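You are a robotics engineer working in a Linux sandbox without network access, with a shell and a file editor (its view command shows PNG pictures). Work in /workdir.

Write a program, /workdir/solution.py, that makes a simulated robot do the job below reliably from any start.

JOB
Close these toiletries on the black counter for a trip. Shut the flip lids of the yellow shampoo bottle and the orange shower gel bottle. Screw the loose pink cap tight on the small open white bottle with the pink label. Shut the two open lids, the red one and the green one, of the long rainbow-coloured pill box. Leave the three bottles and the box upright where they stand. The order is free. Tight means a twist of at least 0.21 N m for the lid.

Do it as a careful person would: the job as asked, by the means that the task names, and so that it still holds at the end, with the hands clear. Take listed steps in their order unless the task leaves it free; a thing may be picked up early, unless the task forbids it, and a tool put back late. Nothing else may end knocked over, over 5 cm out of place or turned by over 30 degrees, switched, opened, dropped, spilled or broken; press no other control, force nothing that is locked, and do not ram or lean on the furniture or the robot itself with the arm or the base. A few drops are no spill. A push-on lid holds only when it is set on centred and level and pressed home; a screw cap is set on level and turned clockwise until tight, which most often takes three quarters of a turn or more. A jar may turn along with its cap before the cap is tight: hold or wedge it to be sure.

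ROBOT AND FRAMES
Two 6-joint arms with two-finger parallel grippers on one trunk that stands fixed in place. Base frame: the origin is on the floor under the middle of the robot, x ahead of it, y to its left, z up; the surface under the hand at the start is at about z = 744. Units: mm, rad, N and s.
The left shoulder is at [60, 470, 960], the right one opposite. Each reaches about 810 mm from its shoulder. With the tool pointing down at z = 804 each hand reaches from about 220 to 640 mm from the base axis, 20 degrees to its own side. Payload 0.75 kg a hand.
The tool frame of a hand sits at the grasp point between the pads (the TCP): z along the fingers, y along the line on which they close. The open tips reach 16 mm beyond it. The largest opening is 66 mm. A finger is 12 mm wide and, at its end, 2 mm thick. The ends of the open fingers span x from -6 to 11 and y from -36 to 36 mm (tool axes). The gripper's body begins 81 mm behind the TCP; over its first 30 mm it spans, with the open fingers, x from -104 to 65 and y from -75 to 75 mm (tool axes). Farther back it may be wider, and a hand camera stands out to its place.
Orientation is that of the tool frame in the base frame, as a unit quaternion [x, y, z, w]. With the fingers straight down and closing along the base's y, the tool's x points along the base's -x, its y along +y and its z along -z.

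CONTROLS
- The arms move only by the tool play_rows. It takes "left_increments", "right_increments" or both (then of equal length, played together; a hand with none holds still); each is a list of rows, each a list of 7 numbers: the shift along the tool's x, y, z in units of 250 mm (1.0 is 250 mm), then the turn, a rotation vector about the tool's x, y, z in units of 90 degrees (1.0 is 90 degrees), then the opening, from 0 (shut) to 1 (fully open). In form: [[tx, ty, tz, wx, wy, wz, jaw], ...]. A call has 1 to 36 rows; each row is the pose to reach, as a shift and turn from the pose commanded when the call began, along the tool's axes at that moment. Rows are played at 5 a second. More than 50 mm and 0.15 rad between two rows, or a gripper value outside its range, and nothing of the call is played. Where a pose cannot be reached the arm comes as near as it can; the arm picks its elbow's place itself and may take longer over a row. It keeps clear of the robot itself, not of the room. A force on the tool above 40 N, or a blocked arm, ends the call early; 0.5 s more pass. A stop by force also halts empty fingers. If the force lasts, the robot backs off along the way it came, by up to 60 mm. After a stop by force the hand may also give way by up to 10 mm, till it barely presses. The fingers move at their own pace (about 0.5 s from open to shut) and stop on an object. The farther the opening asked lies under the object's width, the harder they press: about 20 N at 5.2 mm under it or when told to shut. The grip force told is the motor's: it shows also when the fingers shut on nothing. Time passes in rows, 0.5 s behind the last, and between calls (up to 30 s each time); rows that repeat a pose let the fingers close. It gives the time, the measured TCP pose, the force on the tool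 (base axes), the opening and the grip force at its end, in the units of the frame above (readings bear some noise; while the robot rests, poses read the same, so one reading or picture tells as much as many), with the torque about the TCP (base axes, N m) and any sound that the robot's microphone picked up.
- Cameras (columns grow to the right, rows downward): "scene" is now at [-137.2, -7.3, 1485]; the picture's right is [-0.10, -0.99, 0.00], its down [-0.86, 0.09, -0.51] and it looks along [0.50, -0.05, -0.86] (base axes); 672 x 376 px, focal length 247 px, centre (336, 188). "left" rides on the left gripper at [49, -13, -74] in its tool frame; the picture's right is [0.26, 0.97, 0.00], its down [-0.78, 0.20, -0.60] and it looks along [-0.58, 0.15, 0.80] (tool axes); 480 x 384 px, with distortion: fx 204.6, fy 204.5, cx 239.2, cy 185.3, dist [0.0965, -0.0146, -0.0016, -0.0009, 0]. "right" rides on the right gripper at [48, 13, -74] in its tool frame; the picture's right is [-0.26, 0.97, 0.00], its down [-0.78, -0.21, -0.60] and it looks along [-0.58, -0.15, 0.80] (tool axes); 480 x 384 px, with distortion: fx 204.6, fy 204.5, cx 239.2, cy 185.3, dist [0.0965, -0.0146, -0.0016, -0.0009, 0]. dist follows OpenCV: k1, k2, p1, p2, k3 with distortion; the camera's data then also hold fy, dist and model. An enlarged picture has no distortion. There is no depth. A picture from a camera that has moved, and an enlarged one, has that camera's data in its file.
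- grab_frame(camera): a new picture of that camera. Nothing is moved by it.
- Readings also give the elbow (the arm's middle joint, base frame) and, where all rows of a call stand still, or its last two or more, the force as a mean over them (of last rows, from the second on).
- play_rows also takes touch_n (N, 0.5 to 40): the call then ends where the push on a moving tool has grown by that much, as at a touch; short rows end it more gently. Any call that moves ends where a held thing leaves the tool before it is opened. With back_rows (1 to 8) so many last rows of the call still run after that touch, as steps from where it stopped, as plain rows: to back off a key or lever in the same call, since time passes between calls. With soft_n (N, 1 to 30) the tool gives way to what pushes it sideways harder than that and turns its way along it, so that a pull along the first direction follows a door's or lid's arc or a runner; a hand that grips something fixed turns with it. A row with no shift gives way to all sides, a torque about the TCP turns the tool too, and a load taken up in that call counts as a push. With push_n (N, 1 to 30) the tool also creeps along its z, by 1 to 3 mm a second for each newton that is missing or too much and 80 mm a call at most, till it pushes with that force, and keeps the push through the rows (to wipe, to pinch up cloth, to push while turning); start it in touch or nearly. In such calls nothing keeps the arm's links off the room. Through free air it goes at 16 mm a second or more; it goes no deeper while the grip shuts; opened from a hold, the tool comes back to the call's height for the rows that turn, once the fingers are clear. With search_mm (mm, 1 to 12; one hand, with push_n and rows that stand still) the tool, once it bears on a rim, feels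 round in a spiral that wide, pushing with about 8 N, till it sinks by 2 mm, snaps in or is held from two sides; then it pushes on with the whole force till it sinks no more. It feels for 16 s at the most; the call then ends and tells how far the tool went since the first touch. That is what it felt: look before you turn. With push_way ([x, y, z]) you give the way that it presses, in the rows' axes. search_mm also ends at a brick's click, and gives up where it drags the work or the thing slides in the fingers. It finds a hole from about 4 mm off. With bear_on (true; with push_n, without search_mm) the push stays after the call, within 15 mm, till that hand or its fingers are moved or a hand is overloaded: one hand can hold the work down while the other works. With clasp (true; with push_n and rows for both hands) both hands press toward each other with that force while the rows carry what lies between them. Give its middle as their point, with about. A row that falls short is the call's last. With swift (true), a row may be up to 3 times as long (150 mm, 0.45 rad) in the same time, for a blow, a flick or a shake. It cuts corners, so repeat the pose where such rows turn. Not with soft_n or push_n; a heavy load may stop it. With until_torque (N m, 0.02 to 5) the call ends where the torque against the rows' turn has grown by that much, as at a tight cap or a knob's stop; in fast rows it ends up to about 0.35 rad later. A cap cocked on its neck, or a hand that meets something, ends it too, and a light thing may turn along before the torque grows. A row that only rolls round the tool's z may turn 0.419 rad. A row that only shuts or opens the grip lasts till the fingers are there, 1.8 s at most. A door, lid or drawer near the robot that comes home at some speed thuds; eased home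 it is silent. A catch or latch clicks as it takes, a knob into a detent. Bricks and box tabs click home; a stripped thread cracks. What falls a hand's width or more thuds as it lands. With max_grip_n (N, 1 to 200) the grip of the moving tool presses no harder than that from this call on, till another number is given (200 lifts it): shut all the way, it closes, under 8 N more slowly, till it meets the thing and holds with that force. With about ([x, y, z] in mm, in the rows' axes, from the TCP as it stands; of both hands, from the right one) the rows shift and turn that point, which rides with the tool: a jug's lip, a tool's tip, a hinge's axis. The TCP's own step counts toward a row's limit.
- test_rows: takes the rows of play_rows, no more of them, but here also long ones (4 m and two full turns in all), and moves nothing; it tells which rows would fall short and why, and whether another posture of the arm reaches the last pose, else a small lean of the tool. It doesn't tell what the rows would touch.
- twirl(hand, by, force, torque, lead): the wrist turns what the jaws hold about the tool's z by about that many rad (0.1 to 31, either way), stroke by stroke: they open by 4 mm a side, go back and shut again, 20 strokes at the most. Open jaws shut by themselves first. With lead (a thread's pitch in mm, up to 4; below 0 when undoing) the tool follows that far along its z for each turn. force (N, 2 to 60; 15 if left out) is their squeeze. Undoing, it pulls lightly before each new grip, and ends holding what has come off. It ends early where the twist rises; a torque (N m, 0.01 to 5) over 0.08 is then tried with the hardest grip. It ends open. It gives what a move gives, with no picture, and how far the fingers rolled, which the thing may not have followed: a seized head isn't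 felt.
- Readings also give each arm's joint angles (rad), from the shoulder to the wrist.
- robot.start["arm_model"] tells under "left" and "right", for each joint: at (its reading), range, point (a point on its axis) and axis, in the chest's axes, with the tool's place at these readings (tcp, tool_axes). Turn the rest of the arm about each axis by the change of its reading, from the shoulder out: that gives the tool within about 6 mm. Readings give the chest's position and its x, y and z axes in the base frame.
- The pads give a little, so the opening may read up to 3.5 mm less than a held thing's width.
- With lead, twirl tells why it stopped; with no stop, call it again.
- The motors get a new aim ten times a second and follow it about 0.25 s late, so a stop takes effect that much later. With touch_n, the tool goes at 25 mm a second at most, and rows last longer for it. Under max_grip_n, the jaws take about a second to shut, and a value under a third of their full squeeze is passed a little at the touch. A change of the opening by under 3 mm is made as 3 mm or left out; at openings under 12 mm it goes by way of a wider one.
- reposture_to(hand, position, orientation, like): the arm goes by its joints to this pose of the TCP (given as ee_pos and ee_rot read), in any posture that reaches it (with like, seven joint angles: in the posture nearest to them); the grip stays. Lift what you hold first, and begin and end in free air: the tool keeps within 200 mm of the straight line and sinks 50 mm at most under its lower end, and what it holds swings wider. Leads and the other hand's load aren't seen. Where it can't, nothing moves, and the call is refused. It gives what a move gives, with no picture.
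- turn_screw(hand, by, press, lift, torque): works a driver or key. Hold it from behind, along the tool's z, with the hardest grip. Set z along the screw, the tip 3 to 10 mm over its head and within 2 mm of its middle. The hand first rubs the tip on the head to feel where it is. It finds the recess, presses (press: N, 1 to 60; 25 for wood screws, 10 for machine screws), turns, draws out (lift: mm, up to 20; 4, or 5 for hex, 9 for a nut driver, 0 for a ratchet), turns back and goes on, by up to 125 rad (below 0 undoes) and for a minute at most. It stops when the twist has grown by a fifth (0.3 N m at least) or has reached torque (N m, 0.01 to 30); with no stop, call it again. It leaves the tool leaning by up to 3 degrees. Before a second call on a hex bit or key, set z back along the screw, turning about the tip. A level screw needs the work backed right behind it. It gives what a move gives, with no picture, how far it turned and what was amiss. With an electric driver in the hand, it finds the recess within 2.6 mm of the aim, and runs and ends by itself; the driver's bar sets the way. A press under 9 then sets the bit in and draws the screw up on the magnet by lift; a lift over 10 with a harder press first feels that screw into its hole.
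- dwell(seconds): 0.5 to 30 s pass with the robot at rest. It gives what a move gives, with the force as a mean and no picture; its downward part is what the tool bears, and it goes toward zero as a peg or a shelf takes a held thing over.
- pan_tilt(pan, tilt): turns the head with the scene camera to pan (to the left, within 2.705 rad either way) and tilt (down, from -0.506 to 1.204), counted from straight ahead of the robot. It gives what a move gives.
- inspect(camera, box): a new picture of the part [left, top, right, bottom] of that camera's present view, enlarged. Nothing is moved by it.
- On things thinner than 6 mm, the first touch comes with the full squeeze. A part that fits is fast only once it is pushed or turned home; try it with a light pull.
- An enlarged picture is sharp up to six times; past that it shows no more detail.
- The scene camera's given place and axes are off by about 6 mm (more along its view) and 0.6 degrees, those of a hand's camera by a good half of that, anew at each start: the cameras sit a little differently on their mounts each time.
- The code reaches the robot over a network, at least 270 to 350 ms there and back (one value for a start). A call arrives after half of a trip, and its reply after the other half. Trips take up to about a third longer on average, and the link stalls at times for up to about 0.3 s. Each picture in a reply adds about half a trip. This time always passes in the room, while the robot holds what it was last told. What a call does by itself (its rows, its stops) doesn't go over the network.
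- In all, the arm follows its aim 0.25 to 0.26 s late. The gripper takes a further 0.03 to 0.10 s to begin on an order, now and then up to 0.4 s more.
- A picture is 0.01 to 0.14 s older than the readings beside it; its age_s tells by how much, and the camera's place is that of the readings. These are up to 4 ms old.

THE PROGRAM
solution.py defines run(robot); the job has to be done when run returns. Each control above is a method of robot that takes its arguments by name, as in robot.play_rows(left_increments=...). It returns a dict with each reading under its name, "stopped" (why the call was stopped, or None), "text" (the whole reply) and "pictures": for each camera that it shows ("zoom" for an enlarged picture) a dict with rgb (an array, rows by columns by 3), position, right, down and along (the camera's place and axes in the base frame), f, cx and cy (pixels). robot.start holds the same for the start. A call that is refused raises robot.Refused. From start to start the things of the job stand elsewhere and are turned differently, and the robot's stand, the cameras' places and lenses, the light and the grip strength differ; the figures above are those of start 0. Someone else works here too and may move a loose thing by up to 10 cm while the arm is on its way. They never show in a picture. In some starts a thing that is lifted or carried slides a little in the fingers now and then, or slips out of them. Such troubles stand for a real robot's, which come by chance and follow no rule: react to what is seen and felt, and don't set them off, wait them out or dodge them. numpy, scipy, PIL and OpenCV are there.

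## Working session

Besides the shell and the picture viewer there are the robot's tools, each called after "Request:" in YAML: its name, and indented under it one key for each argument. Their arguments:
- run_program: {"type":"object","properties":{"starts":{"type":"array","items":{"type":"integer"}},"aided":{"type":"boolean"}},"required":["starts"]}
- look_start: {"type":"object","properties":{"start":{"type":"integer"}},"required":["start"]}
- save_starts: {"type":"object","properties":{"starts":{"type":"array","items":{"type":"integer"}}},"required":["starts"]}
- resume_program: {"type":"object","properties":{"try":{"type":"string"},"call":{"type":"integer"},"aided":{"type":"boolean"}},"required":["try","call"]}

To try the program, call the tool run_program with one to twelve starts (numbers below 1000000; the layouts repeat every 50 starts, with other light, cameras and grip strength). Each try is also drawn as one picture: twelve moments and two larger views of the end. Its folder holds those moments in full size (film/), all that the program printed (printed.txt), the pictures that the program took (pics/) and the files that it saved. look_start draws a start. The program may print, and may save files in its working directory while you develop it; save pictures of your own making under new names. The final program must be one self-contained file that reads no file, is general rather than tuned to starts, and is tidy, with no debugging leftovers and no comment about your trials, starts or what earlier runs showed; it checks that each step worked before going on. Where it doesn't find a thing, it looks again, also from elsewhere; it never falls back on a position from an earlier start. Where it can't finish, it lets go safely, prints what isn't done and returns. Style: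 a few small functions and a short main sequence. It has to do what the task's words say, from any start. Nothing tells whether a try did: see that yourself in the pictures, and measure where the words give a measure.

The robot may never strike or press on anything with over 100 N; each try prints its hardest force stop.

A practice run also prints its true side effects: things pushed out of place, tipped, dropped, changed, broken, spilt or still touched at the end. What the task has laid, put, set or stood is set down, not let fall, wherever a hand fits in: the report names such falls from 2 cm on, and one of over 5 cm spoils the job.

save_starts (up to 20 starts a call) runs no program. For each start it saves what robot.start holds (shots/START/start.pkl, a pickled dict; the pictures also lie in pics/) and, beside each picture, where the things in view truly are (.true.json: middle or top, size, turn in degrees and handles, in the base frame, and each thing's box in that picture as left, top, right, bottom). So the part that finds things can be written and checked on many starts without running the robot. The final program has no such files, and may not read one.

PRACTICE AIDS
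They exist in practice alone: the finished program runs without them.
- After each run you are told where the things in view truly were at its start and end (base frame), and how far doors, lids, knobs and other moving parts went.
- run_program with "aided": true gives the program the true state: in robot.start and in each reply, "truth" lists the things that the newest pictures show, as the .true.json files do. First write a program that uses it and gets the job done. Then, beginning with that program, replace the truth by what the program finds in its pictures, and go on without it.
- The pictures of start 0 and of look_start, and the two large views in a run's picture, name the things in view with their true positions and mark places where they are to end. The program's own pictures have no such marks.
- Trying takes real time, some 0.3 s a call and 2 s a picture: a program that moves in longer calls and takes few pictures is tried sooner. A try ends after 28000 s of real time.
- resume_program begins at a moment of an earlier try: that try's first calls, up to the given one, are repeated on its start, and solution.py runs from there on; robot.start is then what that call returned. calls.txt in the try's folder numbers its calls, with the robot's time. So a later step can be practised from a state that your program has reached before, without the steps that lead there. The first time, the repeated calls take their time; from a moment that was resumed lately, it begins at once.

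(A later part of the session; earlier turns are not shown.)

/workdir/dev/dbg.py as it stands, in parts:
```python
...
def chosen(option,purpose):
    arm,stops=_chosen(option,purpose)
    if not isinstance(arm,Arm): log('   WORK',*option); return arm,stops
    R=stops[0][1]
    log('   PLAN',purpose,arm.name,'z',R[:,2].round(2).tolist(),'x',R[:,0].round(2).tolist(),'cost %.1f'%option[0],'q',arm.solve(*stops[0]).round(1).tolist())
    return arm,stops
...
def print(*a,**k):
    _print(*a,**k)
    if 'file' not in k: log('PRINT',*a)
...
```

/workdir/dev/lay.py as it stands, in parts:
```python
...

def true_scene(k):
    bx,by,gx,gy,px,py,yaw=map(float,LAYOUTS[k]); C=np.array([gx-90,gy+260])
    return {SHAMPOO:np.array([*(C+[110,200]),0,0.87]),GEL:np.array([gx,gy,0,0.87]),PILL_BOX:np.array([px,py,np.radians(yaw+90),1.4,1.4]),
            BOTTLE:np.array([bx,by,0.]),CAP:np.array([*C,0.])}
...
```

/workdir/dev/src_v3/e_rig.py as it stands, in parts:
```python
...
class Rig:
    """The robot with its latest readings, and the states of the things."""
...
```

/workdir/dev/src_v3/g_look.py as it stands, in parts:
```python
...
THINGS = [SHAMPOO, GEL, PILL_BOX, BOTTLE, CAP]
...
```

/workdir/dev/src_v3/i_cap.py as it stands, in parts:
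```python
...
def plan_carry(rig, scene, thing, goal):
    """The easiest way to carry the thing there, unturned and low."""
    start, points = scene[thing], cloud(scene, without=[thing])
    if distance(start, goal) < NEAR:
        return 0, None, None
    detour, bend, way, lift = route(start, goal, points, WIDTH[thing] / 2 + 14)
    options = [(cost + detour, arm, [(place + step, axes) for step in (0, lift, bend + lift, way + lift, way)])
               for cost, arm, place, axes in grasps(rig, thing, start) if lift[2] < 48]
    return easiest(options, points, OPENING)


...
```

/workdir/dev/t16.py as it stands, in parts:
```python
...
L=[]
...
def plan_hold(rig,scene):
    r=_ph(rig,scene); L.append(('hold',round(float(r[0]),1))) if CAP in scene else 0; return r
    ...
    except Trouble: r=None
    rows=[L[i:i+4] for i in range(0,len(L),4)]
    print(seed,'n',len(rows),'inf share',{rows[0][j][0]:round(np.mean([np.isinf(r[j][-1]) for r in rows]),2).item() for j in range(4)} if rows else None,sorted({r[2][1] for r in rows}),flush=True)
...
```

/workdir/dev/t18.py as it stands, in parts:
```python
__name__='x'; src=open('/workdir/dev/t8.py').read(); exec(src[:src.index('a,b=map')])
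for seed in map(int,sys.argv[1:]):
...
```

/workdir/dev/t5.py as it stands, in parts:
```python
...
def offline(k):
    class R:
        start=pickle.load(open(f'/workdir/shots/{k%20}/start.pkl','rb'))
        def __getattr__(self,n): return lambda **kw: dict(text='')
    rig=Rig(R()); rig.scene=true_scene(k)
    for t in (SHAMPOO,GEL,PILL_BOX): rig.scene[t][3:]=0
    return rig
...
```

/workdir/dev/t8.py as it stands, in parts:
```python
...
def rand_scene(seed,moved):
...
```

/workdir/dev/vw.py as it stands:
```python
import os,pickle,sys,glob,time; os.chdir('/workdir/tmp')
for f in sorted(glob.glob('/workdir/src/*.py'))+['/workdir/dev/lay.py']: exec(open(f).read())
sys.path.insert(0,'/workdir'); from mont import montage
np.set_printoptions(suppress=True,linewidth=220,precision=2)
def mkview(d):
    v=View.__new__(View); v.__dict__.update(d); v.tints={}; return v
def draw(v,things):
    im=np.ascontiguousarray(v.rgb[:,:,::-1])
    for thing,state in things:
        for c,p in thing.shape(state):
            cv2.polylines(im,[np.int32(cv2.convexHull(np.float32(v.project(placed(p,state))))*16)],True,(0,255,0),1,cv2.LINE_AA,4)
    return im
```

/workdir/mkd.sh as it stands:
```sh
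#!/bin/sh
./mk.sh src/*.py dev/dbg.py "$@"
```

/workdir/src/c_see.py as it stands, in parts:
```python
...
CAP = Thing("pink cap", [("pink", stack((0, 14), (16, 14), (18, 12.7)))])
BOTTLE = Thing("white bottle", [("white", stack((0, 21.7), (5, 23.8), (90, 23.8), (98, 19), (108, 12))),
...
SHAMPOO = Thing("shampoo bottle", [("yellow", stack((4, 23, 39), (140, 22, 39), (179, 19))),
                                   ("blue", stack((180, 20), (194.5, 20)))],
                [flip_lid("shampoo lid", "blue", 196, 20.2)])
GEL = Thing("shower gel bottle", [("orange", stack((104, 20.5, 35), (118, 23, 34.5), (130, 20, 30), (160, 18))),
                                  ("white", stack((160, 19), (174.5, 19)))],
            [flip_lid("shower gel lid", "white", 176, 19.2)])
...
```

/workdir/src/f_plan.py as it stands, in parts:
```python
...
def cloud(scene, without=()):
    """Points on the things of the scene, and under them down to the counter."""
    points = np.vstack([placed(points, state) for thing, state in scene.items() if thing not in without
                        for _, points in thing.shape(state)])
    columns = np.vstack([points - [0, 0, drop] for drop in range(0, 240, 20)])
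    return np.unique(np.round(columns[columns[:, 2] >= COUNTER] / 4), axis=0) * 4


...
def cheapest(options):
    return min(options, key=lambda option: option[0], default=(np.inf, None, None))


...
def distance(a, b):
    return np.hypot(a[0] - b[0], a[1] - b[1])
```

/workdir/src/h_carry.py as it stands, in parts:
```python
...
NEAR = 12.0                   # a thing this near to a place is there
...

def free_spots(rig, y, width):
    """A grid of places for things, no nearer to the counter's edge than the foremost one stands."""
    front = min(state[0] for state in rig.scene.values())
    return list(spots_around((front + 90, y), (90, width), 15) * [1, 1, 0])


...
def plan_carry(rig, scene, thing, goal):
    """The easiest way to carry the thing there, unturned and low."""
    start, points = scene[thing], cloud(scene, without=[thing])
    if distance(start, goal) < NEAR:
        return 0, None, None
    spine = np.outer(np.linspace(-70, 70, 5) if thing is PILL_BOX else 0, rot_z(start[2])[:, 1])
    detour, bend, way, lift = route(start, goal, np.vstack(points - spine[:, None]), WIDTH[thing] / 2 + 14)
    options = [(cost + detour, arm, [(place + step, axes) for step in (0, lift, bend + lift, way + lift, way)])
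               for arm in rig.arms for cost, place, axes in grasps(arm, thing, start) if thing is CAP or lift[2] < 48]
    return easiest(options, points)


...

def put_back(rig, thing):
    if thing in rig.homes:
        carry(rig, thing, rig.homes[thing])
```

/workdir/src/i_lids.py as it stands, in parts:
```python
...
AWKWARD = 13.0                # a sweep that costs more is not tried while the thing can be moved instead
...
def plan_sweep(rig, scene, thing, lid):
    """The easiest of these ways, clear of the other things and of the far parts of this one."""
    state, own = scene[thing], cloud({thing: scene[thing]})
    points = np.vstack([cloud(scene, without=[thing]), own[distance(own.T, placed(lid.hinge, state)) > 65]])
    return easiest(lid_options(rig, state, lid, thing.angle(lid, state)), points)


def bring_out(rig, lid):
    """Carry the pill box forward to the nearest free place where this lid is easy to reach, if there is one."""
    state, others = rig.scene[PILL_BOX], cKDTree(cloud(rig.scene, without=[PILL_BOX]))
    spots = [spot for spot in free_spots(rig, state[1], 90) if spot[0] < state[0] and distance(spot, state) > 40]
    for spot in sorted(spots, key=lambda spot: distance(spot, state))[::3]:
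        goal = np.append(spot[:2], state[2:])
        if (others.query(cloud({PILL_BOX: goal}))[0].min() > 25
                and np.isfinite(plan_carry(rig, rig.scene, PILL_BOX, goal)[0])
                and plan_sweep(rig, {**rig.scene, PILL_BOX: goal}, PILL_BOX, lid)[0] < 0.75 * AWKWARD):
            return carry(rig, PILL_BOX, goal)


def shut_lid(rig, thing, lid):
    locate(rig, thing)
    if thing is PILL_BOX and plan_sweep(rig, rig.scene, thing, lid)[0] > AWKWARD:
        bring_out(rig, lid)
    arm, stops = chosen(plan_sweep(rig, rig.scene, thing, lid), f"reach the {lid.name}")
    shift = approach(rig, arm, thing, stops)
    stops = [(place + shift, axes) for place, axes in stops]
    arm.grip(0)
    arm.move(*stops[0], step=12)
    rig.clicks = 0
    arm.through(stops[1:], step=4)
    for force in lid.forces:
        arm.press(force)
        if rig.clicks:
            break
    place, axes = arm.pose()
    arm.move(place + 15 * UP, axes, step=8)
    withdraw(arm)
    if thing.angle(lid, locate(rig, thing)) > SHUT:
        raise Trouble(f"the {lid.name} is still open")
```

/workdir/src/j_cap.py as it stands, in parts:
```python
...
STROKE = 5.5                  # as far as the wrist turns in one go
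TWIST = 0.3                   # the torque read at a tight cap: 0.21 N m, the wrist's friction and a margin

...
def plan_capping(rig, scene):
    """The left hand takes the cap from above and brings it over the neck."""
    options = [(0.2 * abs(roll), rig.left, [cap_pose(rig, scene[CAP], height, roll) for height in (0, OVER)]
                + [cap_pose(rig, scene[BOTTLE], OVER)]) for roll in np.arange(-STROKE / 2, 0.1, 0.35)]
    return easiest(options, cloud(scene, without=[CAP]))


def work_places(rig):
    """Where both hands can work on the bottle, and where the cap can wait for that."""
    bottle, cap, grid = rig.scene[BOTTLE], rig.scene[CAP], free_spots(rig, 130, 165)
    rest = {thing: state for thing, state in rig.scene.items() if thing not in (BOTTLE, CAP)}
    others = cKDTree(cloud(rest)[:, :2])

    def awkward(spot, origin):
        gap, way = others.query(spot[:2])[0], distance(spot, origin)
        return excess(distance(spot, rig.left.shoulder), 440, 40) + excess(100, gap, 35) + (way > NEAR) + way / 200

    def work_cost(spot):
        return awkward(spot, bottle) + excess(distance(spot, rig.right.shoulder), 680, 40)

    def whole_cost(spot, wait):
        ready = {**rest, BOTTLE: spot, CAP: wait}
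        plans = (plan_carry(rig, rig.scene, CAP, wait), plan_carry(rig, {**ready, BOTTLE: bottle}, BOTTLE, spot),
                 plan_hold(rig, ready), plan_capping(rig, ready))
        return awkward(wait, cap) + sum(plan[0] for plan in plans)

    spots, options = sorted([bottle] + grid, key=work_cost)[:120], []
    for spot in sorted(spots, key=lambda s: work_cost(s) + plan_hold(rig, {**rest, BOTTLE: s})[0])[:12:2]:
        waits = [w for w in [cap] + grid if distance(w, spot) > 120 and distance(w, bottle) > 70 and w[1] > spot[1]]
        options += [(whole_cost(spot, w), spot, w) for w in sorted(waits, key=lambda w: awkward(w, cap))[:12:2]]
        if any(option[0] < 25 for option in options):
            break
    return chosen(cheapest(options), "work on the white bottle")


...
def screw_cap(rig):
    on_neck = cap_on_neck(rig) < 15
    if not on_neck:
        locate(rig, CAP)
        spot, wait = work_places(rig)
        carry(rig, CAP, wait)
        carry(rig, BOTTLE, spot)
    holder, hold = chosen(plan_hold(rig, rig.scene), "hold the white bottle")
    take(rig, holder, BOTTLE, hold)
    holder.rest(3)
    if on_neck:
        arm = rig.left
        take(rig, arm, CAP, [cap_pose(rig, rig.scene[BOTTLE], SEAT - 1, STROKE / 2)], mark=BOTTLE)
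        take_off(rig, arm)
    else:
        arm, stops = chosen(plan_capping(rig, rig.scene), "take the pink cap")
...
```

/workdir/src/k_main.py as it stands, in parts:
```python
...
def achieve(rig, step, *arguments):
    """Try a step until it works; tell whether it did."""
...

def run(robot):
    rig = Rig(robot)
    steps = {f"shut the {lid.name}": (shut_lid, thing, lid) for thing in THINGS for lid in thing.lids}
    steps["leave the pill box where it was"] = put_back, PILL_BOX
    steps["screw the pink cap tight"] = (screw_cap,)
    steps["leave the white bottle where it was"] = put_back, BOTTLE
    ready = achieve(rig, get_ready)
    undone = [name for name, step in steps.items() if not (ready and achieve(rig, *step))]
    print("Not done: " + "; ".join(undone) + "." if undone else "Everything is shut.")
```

```bash
cd /workdir && python3 - <<'EOF'
p='dev/lay.py'; s=open(p).read()
s=s.replace('\ndef true_scene','''LAYOUTS+=[[356,182,380,-170,257,-44,110],[446,106,480,-170,462,-2,-179],[461,117,430,-170,364,-27,169],[427,139,430,-170,338,-210,-83],[439,-49,430,-220,315,-219,89],
 [415,160,480,-170,396,-31,72],[485,38,430,-170,416,-43,-12],[495,231,430,-120,321,6,39],[408,27,430,-120,341,-83,-91],[483,85,430,-220,310,-217,79]]

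def true_scene''')
open(p,'w').write(s)
EOF
cat > dev/t19.py <<'EOF'
__name__='x'; exec(open('/workdir/dev/t5.py').read())
k=int(sys.argv[1]); rig=offline(k); sc=rig.scene; rest={t:s for t,s in sc.items() if t not in (CAP,BOTTLE)}
print('hold cost; rows x, cols y'); ys=np.arange(250,90,-15); print('    ',*['%5d'%y for y in ys])
for x in range(465,330,-15): print(x,'',*['%5.1f'%plan_hold(rig,{**rest,BOTTLE:np.array([x,y,0.])})[0] for y in ys],flush=True)
EOF
OMP_NUM_THREADS=1 python3 dev/t19.py 35; sed -i "s/rows=\[L\[i:i+4\] for i in range(0,len(L),4)\]/rows=[]/" dev/t16.py; cat > dev/t20.py <<'EOF'
__name__='x'; src=open('/workdir/dev/t16.py').read(); exec(src[:src.index('ims=[]')])
rig=offline(int(sys.argv[1]))
try: print(work_places(rig))
except Trouble as e: print(e)
for i in range(0,len(L),4): print(L[i:i+4])
EOF
OMP_NUM_THREADS=1 python3 dev/t20.py 35 | head -20
```

```text
hold cost; rows x, cols y
       250   235   220   205   190   175   160   145   130   115   100
465    inf   inf   inf   inf   inf   inf   inf   inf   inf   inf   inf
450    inf   inf   inf   inf   inf   inf   inf   inf   inf   inf   inf
435    inf   inf   inf   inf   inf   inf   inf   7.2  10.7   8.5   inf
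420    inf   inf   inf   inf   inf   inf   5.9   4.7   5.2   6.4   6.8
405    inf   inf   inf   inf   inf   5.9   3.8   3.4   2.9   3.3   3.0
390    inf   inf   inf   inf   inf   3.9   3.3   3.1   2.7   2.6   2.2
375    inf   inf   inf   inf   5.8   3.3   2.6   2.3   2.5   2.5   2.3
360    inf   inf   inf   inf   3.8   3.0   2.3   1.8   1.9   2.1   2.1
345    inf   inf   inf   5.9   3.3   2.6   1.9   1.5   1.2   1.2   1.6
there is no way to work on the white bottle
[('pink', (390, 280), inf), ('whit', (390, 145), 0.1), ('hold', 3.1), ('capping', 2.7)]
[('pink', (405, 265), inf), ('whit', (390, 145), 0.1), ('hold', 3.1), ('capping', 5.3)]
[('pink', (405, 295), inf), ('whit', (390, 145), 0.1), ('hold', 3.1), ('capping', inf)]
[('pink', (420, 280), inf), ('whit', (390, 145), 0.1), ('hold', 3.1), ('capping', inf)]
[('pink', (435, 265), inf), ('whit', (390, 145), 0.1), ('hold', 3.1), ('capping', inf)]
[('pink', (435, 295), inf), ('whit', (390, 145), 0.1), ('hold', 3.1), ('capping', inf)]
[('pink', (390, 295), inf), ('whit', (390, 160), 0.1), ('hold', 3.3), ('capping', 3.1)]
[('pink', (405, 295), inf), ('whit', (390, 160), 0.1), ('hold', 3.3), ('capping', inf)]
[('pink', (420, 295), inf), ('whit', (390, 160), 0.1), ('hold', 3.3), ('capping', inf)]
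[('pink', (435, 295), inf), ('whit', (390, 160), 0.1), ('hold', 3.3), ('capping', inf)]
[('pink', (450, 280), inf), ('whit', (390, 160), 0.1), ('hold', 3.3), ('capping', inf)]
[('pink', (465, 265), inf), ('whit', (390, 160), 0.1), ('hold', 3.3), ('capping', inf)]
[('pink', (390, 265), inf), ('whit', (405, 145), 0.1), ('hold', 3.4), ('capping', 2.0)]
[('pink', (390, 295), inf), ('whit', (405, 145), 0.1), ('hold', 3.4), ('capping', 3.9)]
[('pink', (405, 295), inf), ('whit', (405, 145), 0.1), ('hold', 3.4), ('capping', inf)]
[('pink', (420, 280), inf), ('whit', (405, 145), 0.1), ('hold', 3.4), ('capping', inf)]
[('pink', (435, 265), inf), ('whit', (405, 145), 0.1), ('hold', 3.4), ('capping', inf)]
[('pink', (435, 295), inf), ('whit', (405, 145), 0.1), ('hold', 3.4), ('capping', inf)]
[('pink', (390, 250), inf), ('whit', (405, 130), 0.1), ('hold', 2.9), ('capping', 2.7)]
```

```bash
cd /workdir && rm -rf dev/src_v4 && cp -r src dev/src_v4 && python3 - <<'EOF'
p='src/h_carry.py'; s=open(p).read()
s=s.replace('''def free_spots(rig, y, width):
    """A grid of places for things, no nearer to the counter's edge than the foremost one stands."""
    front = min(state[0] for state in rig.scene.values())
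''','''def free_spots(scene, y, width):
    """A grid of places for things, no nearer to the counter's edge than the foremost one stands."""
    front = min(state[0] for state in scene.values())
''')
s=s.replace("if thing is CAP or lift[2] < 48]","if lift[2] < 48]")
s=s.replace('''def put_back(''','''def make_room(rig, thing, side, helps):
    """Carry the thing some way toward this side if that helps the next step; tell whether it did."""
    state, others = rig.scene[thing], cKDTree(cloud(rig.scene, without=[thing]))
    spots = [spot for spot in free_spots(rig.scene, state[1], 120) if (spot - state[:3])[:2] @ side > 45]
    tried = []
    for spot in sorted(spots, key=lambda spot: distance(spot, state)):
        goal = np.append(spot[:2], state[2:])
        if (len(tried) < 4 and all(distance(goal, other) > 25 for other in tried)
                and others.query(cloud({thing: goal}))[0].min() > 25):
            tried.append(goal)
            if np.isfinite(plan_carry(rig, rig.scene, thing, goal)[0]) and helps({**rig.scene, thing: goal}):
                carry(rig, thing, goal)
                return True
    return False


def put_back(''')
open(p,'w').write(s)

p='src/i_lids.py'; s=open(p).read()
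a=s.index('def bring_out'); b=s.index('def shut_lid')
s=s[:a]+s[b:]
s=s.replace("        bring_out(rig, lid)\n","        make_room(rig, thing, (-1, 0), lambda scene: plan_sweep(rig, scene, thing, lid)[0] < 0.8 * AWKWARD)\n")
open(p,'w').write(s)

p='src/j_cap.py'; s=open(p).read()
s=s.replace('''def work_places(rig):
    """Where both hands can work on the bottle, and where the cap can wait for that."""
    bottle, cap, grid = rig.scene[BOTTLE], rig.scene[CAP], free_spots(rig, 130, 165)
    rest = {thing: state for thing, state in rig.scene.items() if thing not in (BOTTLE, CAP)}
''','''def plan_work(rig, scene):
    """The cost of the whole work, where both hands can do it on the bottle, and where the cap can wait for that."""
    bottle, cap, grid = scene[BOTTLE], scene[CAP], free_spots(scene, 130, 165)
    rest = {thing: state for thing, state in scene.items() if thing not in (BOTTLE, CAP)}
''')
s=s.replace("plans = (plan_carry(rig, rig.scene, CAP, wait),","plans = (plan_carry(rig, scene, CAP, wait),")
s=s.replace('''[:12:2]:
        waits''','''[:8:2]:
        waits''')
s=s.replace('''        if any(option[0] < 25 for option in options):
            break
    return chosen(cheapest(options), "work on the white bottle")
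''','''        if cheapest(options)[0] < CRAMPED:
            break
    return cheapest(options)


def lay_out(rig):
    """Bring the bottle within reach of both hands and the cap beside it, after making room if need be."""
    def roomy(scene):
        return plan_work(rig, scene)[0] < 0.8 * CRAMPED

    locate(rig, CAP)
    plan = plan_work(rig, rig.scene)
    if plan[0] > CRAMPED and (make_room(rig, BOTTLE, (1, 0), roomy) or make_room(rig, PILL_BOX, (0, -1), roomy)):
        plan = plan_work(rig, rig.scene)
    spot, wait = chosen(plan, "work on the white bottle")
    carry(rig, CAP, wait)
    carry(rig, BOTTLE, spot)
''')
s=s.replace('''        locate(rig, CAP)
        spot, wait = work_places(rig)
        carry(rig, CAP, wait)
        carry(rig, BOTTLE, spot)
''','''        lay_out(rig)
''')
s=s.replace('''TWIST = 0.3 ''','''CRAMPED = 22.0                # work that costs more is not begun while room can be made for it
TWIST = 0.3 ''')
open(p,'w').write(s)

p='src/k_main.py'; s=open(p).read()
a=s.index('def run(robot)')
s=s[:a]+'''def run(robot):
    rig = Rig(robot)
    lids = [(f"shut the {lid.name}", shut_lid, thing, lid) for thing in THINGS for lid in thing.lids]
    box, bottle = ((f"leave the {thing.name} where it was", put_back, thing) for thing in (PILL_BOX, BOTTLE))
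    steps = [*lids, box, ("screw the pink cap tight", screw_cap), box, bottle]
    ready = achieve(rig, get_ready)
    done = {name: ready and achieve(rig, *step) for name, *step in steps}
    undone = [name for name in done if not done[name]]
    print("Not done: " + "; ".join(undone) + "." if undone else "Everything is shut.")
'''
open(p,'w').write(s)
EOF
./mkd.sh
cat > dev/t21.py <<'EOF'
# whole job offline: real layouts (numbers) or random ones (rN)
__name__='x'; src=open('/workdir/dev/t8.py').read(); exec(src[:src.index('a,b=map')])
OUT=[]
def locate(rig,thing): return rig.scene[thing]
def carry(rig,thing,goal):
    if distance(rig.scene[thing],goal)<NEAR: return
    plan=plan_carry(rig,rig.scene,thing,goal); OUT.append('%s>%s c%.1f'%(thing.name.split()[-1],goal[:2].round().astype(int),plan[0])); chosen(plan,'carry')
    rig.homes.setdefault(thing,rig.scene[thing]); rig.scene[thing]=np.append(goal[:2],rig.scene[thing][2:])
for a in sys.argv[1:]:
    k=int(a.lstrip('r')); rig=offline(k%20); rig.scene=rand_scene(k,k>=1000) if a[0]=='r' else true_scene(k); OUT.clear(); t0=time.process_time(); bad=''
    try:
        for thing in (SHAMPOO,GEL,PILL_BOX):
            for i,lid in enumerate(thing.lids):
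                if LIDS!='no':
                    if thing is PILL_BOX and plan_sweep(rig, rig.scene, thing, lid)[0] > AWKWARD:
                        make_room(rig, thing, (-1, 0), lambda scene: plan_sweep(rig, scene, thing, lid)[0] < 0.8 * AWKWARD)
                    p=plan_sweep(rig,rig.scene,thing,lid); OUT.append('%.0f'%p[0]); chosen(p,lid.name)
                rig.scene[thing]=rig.scene[thing].copy(); rig.scene[thing][3+i]=0
        put_back(rig,PILL_BOX); lay_out(rig)
        OUT.append('hold %.1f capping %.1f'%(plan_hold(rig,rig.scene)[0],plan_capping(rig,rig.scene)[0])); rig.scene.pop(CAP)
        put_back(rig,PILL_BOX); put_back(rig,BOTTLE)
    except Trouble as e: bad='BAD %s'%e
    print(a,*OUT,bad,'%.0fs'%(time.process_time()-t0),flush=True)
EOF
export OMP_NUM_THREADS=1; (timeout 570 python3 dev/t21.py 35 29 r4 r7 > tmp/a.txt 2>&1 & timeout 570 python3 dev/t21.py r11 r10 r28 20 > tmp/b.txt 2>&1; wait); cat tmp/a.txt tmp/b.txt
```

```text
35 5 6 5 4 bottle>[465 160] c0.1 cap>[390 280] c7.9 bottle>[390 145] c0.1 hold 3.1 capping 2.7 bottle>[415 160] c0.1  52s
29 5 6 8 box>[405 -10] c5.7 10 box>[459 -55] c5.7 cap>[390 265] c2.2 bottle>[390 130] c0.8 hold 1.7 capping 2.0 bottle>[553  76] c0.8  38s
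r4 3 5 5 7 cap>[329 235] c2.8 bottle>[464 145] c0.6 hold 11.0 capping 4.1 bottle>[435  75] c0.6  36s
r7 5 6 7 inf BAD there is no way to red pill box lid 14s
r11 3 2 3 6 bottle>[337 130] c0.7 cap>[277 235] c6.7 hold 0.8 capping 1.7 bottle>[290 130] c0.7  146s
r10 4 6 5 8 cap>[341 160] c0.3 bottle>[461 145] c1.2 hold 11.1 capping 3.9 bottle>[465   8] c1.2  39s
r28 4 6 5 3 box>[486 -31] c11.2 cap>[492 205] c7.3 bottle>[387 130] c0.1 hold 1.6 capping 2.9 box>[381  29] cinf BAD there is no way to carry 130s
20 3 5 6 4 cap>[485 220] c2.2 bottle>[365 190] c0.6 hold 7.9 capping 4.0 bottle>[429  40] c0.6  29s
```

```bash
cd /workdir && wc -l src/*.py && cat src/a_head.py src/b_cam.py src/c_see.py
```

```text
   59 src/a_head.py
  142 src/b_cam.py
  154 src/c_see.py
  220 src/d_arm.py
   61 src/e_rig.py
   92 src/f_plan.py
   62 src/g_look.py
  154 src/h_carry.py
   70 src/i_lids.py
  195 src/j_cap.py
   50 src/k_main.py
 1259 total
"""Close the toiletries on the counter: two flip lids, two pill box lids and a screw cap.

The head camera makes a map of the counter's grain. The hand cameras find themselves on that
map, which calibrates both arms. Things are found by fitting simple coloured shapes to pictures.
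Units are mm, rad and N; a thing's pose is (x, y, yaw) on the counter.
"""
import itertools

import cv2
import numpy as np
from scipy.optimize import least_squares, minimize
from scipy.spatial import cKDTree
from scipy.spatial.transform import Rotation

COUNTER = 744.0               # the height of the counter
UP = np.array([0.0, 0.0, 1.0])


class Trouble(Exception):
    """A step did not work."""


# ---------------------------------------------------------------- geometry

def rot_x(a):
    return np.array([[1, 0, 0], [0, np.cos(a), -np.sin(a)], [0, np.sin(a), np.cos(a)]])


def rot_y(a):
    return np.array([[np.cos(a), 0, np.sin(a)], [0, 1, 0], [-np.sin(a), 0, np.cos(a)]])


def rot_z(a):
    return np.array([[np.cos(a), -np.sin(a), 0], [np.sin(a), np.cos(a), 0], [0, 0, 1]])


def turn(vector):
    return Rotation.from_rotvec(vector).as_matrix()


def turn_between(a, b):
    """The rotation vector, in the axes of a, that takes the orientation a to b."""
    return Rotation.from_matrix(a.T @ b).as_rotvec()


def wrap(angle):
    return (angle + np.pi) % (2 * np.pi) - np.pi


def pointing(heading, dip=np.pi / 2, roll=0.0):
    """The tool's axes with its fingers toward a heading, dipped below the horizontal."""
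    return rot_z(heading) @ rot_y(np.pi / 2 + dip) @ rot_z(roll)


def placed(points, pose):
    """Points of a thing, in the base frame."""
    return np.asarray(points, float) @ rot_z(pose[2]).T + [pose[0], pose[1], COUNTER]


# ---------------------------------------------------------------- cameras and the counter's map

HUES = {"red": (357, 14), "orange": (27, 14), "yellow": (51, 14), "green": (125, 35), "cyan": (195, 20),
        "blue": (217, 20), "violet": (250, 22), "magenta": (305, 22), "pink": (335, 35)}


def ramp(value, low, high):
    return np.clip((value - low) / (high - low), 0, 1)


def colour_share(rgb, colour):
    """How much each pixel has this colour, from 0 to 1."""
    hue, saturation, value = cv2.split(cv2.cvtColor(rgb.astype(np.float32) / 255, cv2.COLOR_RGB2HSV))
    ground = np.percentile(value, 35)
    light = ramp(value, min(1.4 * ground + 0.04, 0.55), min(2.4 * ground + 0.12, 0.9))
    if colour == "white":
        return light * ramp(saturation, 0.4, 0.25)
    middle, spread = HUES[colour]
    near = ramp(np.abs((hue - middle + 180) % 360 - 180), 1.4 * spread, 0.8 * spread)
    if colour == "pink":
        glare = ramp(value, 0.8, 0.95) * ramp(saturation, 0.2, 0.12)
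        return np.maximum(near * ramp(saturation, 0.06, 0.18) * light, 0.7 * glare)
    return near * ramp(saturation, 0.15, 0.4) * ramp(value, 0.15, 0.35)


class View:
    """A picture with its camera."""

    def __init__(self, picture):
        self.rgb = picture["rgb"]
        self.place = np.array(picture["position"], float)
        axes = np.column_stack([picture["right"], picture["down"], picture["along"]])
        self.axes = Rotation.from_matrix(axes).as_matrix()
        self.focal = np.array([picture["f"], picture.get("fy", picture["f"])])
        self.centre = np.array([picture["cx"], picture["cy"]]) - 0.5
        self.lens = picture.get("dist", np.zeros(5))
        self.tints = {}

    def tint(self, colour):
        if colour not in self.tints:
            self.tints[colour] = cv2.GaussianBlur(colour_share(self.rgb, colour), (0, 0), 0.7)
        return self.tints[colour]

    def project(self, points):
        local = (points - self.place) @ self.axes
        x, y = (np.clip(local[..., i] / np.maximum(local[..., 2], 1e-3), -2, 2) for i in (0, 1))
        k1, k2, p1, p2, _ = self.lens
        r2 = np.minimum(x * x + y * y, 3.0)
        gain = 1 + k1 * r2 + k2 * r2 * r2
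        bent = (x * gain + 2 * p1 * x * y + p2 * (r2 + 2 * x * x),
                y * gain + 2 * p2 * x * y + p1 * (r2 + 2 * y * y))
        return np.stack(bent, -1) * self.focal + self.centre

    def box_around(self, points):
        """The part of the picture to enlarge for these points; None if their middle is outside it."""
        size = np.array(self.rgb.shape[1::-1])
        if (np.abs(self.project(points.mean(0)) / size - 0.5) > 0.5).any():
            return None
        pixels = np.clip(self.project(points), 0, size)
        half = size * max(np.max(np.ptp(pixels, axis=0) / size), 1 / 6) / 2
        middle = np.clip((pixels.min(0) + pixels.max(0)) / 2, half, size - half)
        return np.round(np.append(middle - half, middle + half)).astype(int).tolist()


def sample(image, pixels):
    """The image's values at an array of pixels of any shape; zero outside it."""
    flat = pixels.reshape(-1, 2).astype(np.float32)
    block = np.resize(flat, (len(flat) // 1024 + 1, 1024, 2))
    values = cv2.remap(image, block, None, cv2.INTER_LINEAR)
    return values.ravel()[:len(flat)].reshape(pixels.shape[:-1])


def counter_point(row, column, cell):
    return np.stack(np.broadcast_arrays(150.0 + row * cell, -520.0 + column * cell, COUNTER), -1)


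def grain(view, cell):
    """The counter's grain as seen from straight above, and where bare counter is in sight."""
    soft = cv2.GaussianBlur(view.rgb.astype(np.float32), (0, 0), 1.5)
    high, low = soft.max(2), soft.min(2)
    bare = cv2.erode(np.float32((high < 165) & (high - low < 0.3 * high + 14)), np.ones((5, 5)))
    grey = cv2.GaussianBlur(view.rgb.mean(2, dtype=np.float32), (0, 0), 0.27 * cell)
    pixels = view.project(counter_point(*np.indices((630 // cell, 1080 // cell)), cell))
    seen = np.float32(sample(bare, pixels) > 0.99)
    level = np.log(sample(grey, pixels) + 12) * seen
    fine, coarse = (cv2.GaussianBlur(level, (0, 0), s) / (cv2.GaussianBlur(seen, (0, 0), s) + 1e-4)
                    for s in (0.9, 5.5))
    return (fine - coarse) * seen, seen


def peak_offset(three):
    return 0.5 * (three[0] - three[2]) / (three[0] - 2 * three[1] + three[2] - 1e-9)


class CounterMap:
    """The counter's grain as the head camera sees it."""

    def __init__(self, views):
        self.layers = {}
        for cell in (3, 1):
            total, count = np.sum([grain(view, cell) for view in views], axis=0)
            self.layers[cell] = total / np.maximum(count, 1), np.minimum(count, 1)

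    def match(self, view, cell, half, reach):
        """Where the view puts patches of the counter, and where they are on the map."""
        known, mapped = self.layers[cell]
        image, seen = grain(view, cell)
        cover = cv2.blur(seen, (2 * half, 2 * half)) * cv2.blur(mapped, (2 * half, 2 * half))
        rim, pairs = half + reach, []
        for i, j in itertools.product(*(range(rim, n - rim, 18 // cell) for n in image.shape)):
            if cover[i, j] < 0.75:
                continue
            patch = image[i - half:i + half + 1, j - half:j + half + 1]
            fit = cv2.matchTemplate(known[i - rim:i + rim + 1, j - rim:j + rim + 1], patch,
                                    cv2.TM_CCOEFF_NORMED)
            _, best, _, (b, a) = cv2.minMaxLoc(fit)
            if best > 0.45 and 0 < a < 2 * reach and 0 < b < 2 * reach:
                pairs.append([i, j, i + a - reach + peak_offset(fit[a - 1:a + 2, b]),
                              j + b - reach + peak_offset(fit[a, b - 1:b + 2])])
        pairs = np.reshape(pairs, (-1, 4)).T
        return counter_point(*pairs[:2], cell), counter_point(*pairs[2:], cell)

    def locate(self, view):
        """Pixels of the view and the points of the map that they show; None if the grain is not recognised."""
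        for cell, half, reach, slack in ((3, 9, 20, 7.0), (3, 9, 4, 3.0), (1, 18, 5, 1.5), (1, 18, 3, 1.0)):
            believed, actual = self.match(view, cell, half, reach)
            if len(actual) < 25:
                return None
            good = cv2.findHomography(believed[:, :2], actual[:, :2], cv2.RANSAC, slack)[1].ravel() > 0
            if good.sum() < 25:
                return None
            pixels, place, axes = view.project(believed[good]), view.place, view.axes

            def misfit(x):
                view.place, view.axes = place + x[:3], turn(x[3:] / 200) @ axes
                return np.append(view.project(actual[good]) - pixels, 0.02 * x)

            misfit(least_squares(misfit, np.zeros(6), loss="soft_l1", f_scale=0.3 * slack).x)
        some = np.linspace(0, len(pixels) - 1, 25).astype(int)
        return pixels[some], actual[good][some]


# ---------------------------------------------------------------- the things and how they look

def ring(z, depth, width=None):
    """A circle, or a slightly squared oval, at the height z."""
    a = np.linspace(0, 2 * np.pi, 24, endpoint=False)
    x, y = (np.sign(c) * np.abs(c) ** (0.8 if width else 1) for c in (np.cos(a), np.sin(a)))
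    return np.column_stack([depth * x, (width or depth) * y, np.full(24, float(z))])


def stack(*rings):
    return np.vstack([ring(*r) for r in rings])


def block(xs, ys, zs):
    return np.array(list(itertools.product(xs, ys, zs)), float)


SHUT = 0.25                   # a lid that is seen at a smaller angle is down


class Lid:
    """A hinged lid. Its shape runs from the hinge along -x when it is shut."""

    def __init__(self, name, colour, hinge, shape, forces):
        self.name, self.colour, self.hinge, self.shape = name, colour, np.array(hinge, float), shape
        self.forces = forces      # to press it home with, one after the other until it clicks
        self.length, self.top = -shape[:, 0].min(), shape[:, 2].max()

    def at(self, points, angle):
        return np.asarray(points, float) @ rot_y(angle).T + self.hinge

    def part(self, angle):
        return self.colour, self.at(self.shape, angle)


class Thing:
    """Convex parts, each a colour and points from the foot's middle, and hinged lids."""

    def __init__(self, name, parts, lids=()):
        self.name, self.parts, self.lids = name, parts, lids

    def shape(self, state):
        return self.parts + [lid.part(np.clip(angle, 0, 2.4)) for lid, angle in zip(self.lids, state[3:])]

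    def angle(self, lid, state):
        return state[3 + self.lids.index(lid)]

    def raised(self, height, lean=np.eye(3)):
        return Thing(self.name, [(colour, points @ lean.T + height * UP) for colour, points in self.parts])


def flip_lid(name, colour, height, radius):
    return Lid(name, colour, (radius, 0, height), stack((0, radius), (9, radius)) - [radius, 0, 0], (5, 10, 18, 27))


def pill_lid(colour, day):
    hinge = 21.5, 26 * (3 - day), 23
    return Lid(colour + " pill box lid", colour, hinge, block((-42, 0), (-12, 12), (0, 2)), (5, 10))


CAP = Thing("pink cap", [("pink", stack((0, 14), (16, 14), (18, 12.7)))])
BOTTLE = Thing("white bottle", [("white", stack((0, 21.7), (5, 23.8), (90, 23.8), (98, 19), (108, 12))),
                                ("white", stack((110, 11.3), (125, 11.3)))])
CAPPED = Thing("capped bottle", BOTTLE.parts[:1] + CAP.raised(118).parts)
SHAMPOO = Thing("shampoo bottle", [("yellow", stack((4, 23, 39), (140, 22, 39), (179, 19))),
                                   ("blue", stack((180, 20), (194.5, 20)))],
                [flip_lid("shampoo lid", "blue", 196, 20.2)])
GEL = Thing("shower gel bottle", [("orange", stack((104, 20.5, 35), (118, 23, 34.5), (130, 20, 30), (160, 18))),
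                                  ("white", stack((160, 19), (174.5, 19)))],
            [flip_lid("shower gel lid", "white", 176, 19.2)])
RAINBOW = [pill_lid(colour, day) for day, colour in
           enumerate(("red", "orange", "yellow", "green", "cyan", "violet", "magenta"))]
PILL_BOX = Thing("pill box", [RAINBOW[day].part(0) for day in (1, 2, 4, 5, 6)], [RAINBOW[3], RAINBOW[0]])


def outline(view, points):
    """Pixels along a convex part's outline, and the outward normals, as long as their spacing."""
    hull = cv2.convexHull(np.float32(view.project(points)))[:, 0]
    hull = np.vstack([hull, hull[:1]])
    length = np.append(0, np.cumsum(np.linalg.norm(np.diff(hull, axis=0), axis=1)))
    edge = np.column_stack([np.interp(np.linspace(0, length[-1], 65), length, c) for c in hull.T])
    return (edge[1:] + edge[:-1]) / 2, np.diff(edge, axis=0)[:, ::-1] * [1, -1] + 1e-9


def outline_fit(view, thing, state, blur):
    """How well the picture's colours end, within blur mm, on the outline of the thing in this state."""
    parts = [(colour, placed(points, state)) for colour, points in thing.shape(state)]
    blur = max(1.5, blur * view.focal[0] / np.linalg.norm(parts[-1][1][-1] - view.place))
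    outlines = [outline(view, points) for _, points in parts]
    found = whole = 0.0
    for i, (edge, normal) in enumerate(outlines):
        spacing = np.linalg.norm(normal, axis=1)
        shown = np.ones(len(edge), bool)
        for j, (other, outward) in enumerate(outlines):
            if j != i and parts[j][0] == parts[i][0]:
                shown &= (edge @ outward.T > (other * outward).sum(1)).any(1)
        across = edge + normal / spacing[:, None] * blur * np.linspace(-1, 1, 6)[:, None, None]
        values = sample(view.tint(parts[i][0]), across)
        found += (values[:3].mean(0) - values[3:].mean(0)) @ (spacing * shown)
        whole += spacing.sum() * (i < len(thing.parts))
    return found / whole


def fit(views, thing, state, blur=1.5):
    return sum(outline_fit(view, thing, state, blur) for view in views)


def polish(score, steps):
    """The multiple of the steps at which score(step, blur) peaks, and that score."""
    found = np.zeros(steps.shape[1])
    options = dict(initial_simplex=np.eye(len(steps) + 1, len(steps)), xatol=0.03, fatol=1)
    for blur in (5, 1.5):
        best = minimize(lambda x: -score(found + x @ steps, blur), np.zeros(len(steps)), method="Nelder-Mead",
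                        options=options)
        found = found + best.x @ steps
    return found, -best.fun


def refine(views, thing, state):
    """The state nearby that fits the pictures best, and its fit."""
    steps = np.diag([3.0, 3.0] + [0.1] * (len(state) - 2))[:None if thing.lids else 2]
    step, score = polish(lambda step, blur: fit(views, thing, state + step, blur), steps)
    return state + step, score


def with_lids(views, thing, pose):
    """The pose followed by the angle that fits each lid best."""
    state = np.append(pose[:3], np.zeros(len(thing.lids)))
    for lid in np.eye(len(state))[3:]:
        state = max((state + lid * a for a in np.arange(0, 2.4, 0.12)), key=lambda s: fit(views, thing, s, 4))
    return state


def measure(views, thing, state):
    """Like refine, but with the lids' angles found anew."""
    return refine(views, thing, with_lids(views, thing, refine(views, thing, state)[0]))


def find(views, thing, spots):
    """The state of the thing, near one of the spots, that fits the pictures best, and its fit."""
    yaws = np.arange(-np.pi, np.pi, np.pi / 16) if thing.lids else [0.0]
    poses = []
    for yaw in yaws:
        probes = [(c, (0.4 * p.mean(0) + 0.6 * p[::len(p) // 6 | 1]) @ rot_z(yaw).T) for c, p in thing.parts]
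        inside = sum(sample(v.tint(c), v.project(spots[:, None] + p)).mean(1) for c, p in probes for v in views)
        poses += [np.array([x, y, yaw]) for x, y, _ in spots[np.argsort(-inside)[:256 // len(yaws)]]]
    poses = sorted(poses, key=lambda pose: fit(views, thing, pose, 6))[-3:]
    poses += [poses[-1] + [0, 0, yaw] for yaw in yaws[::4] if yaw]
    states = sorted((with_lids(views, thing, pose) for pose in poses), key=lambda s: fit(views, thing, s, 4))
    return max((measure(views, thing, state) for state in states[-2:]), key=lambda result: result[1])


def spots_around(middle, reach, step):
    return block(*(np.arange(m - r, m + r + 1, step) for m, r in zip(middle, reach)), [COUNTER])
```

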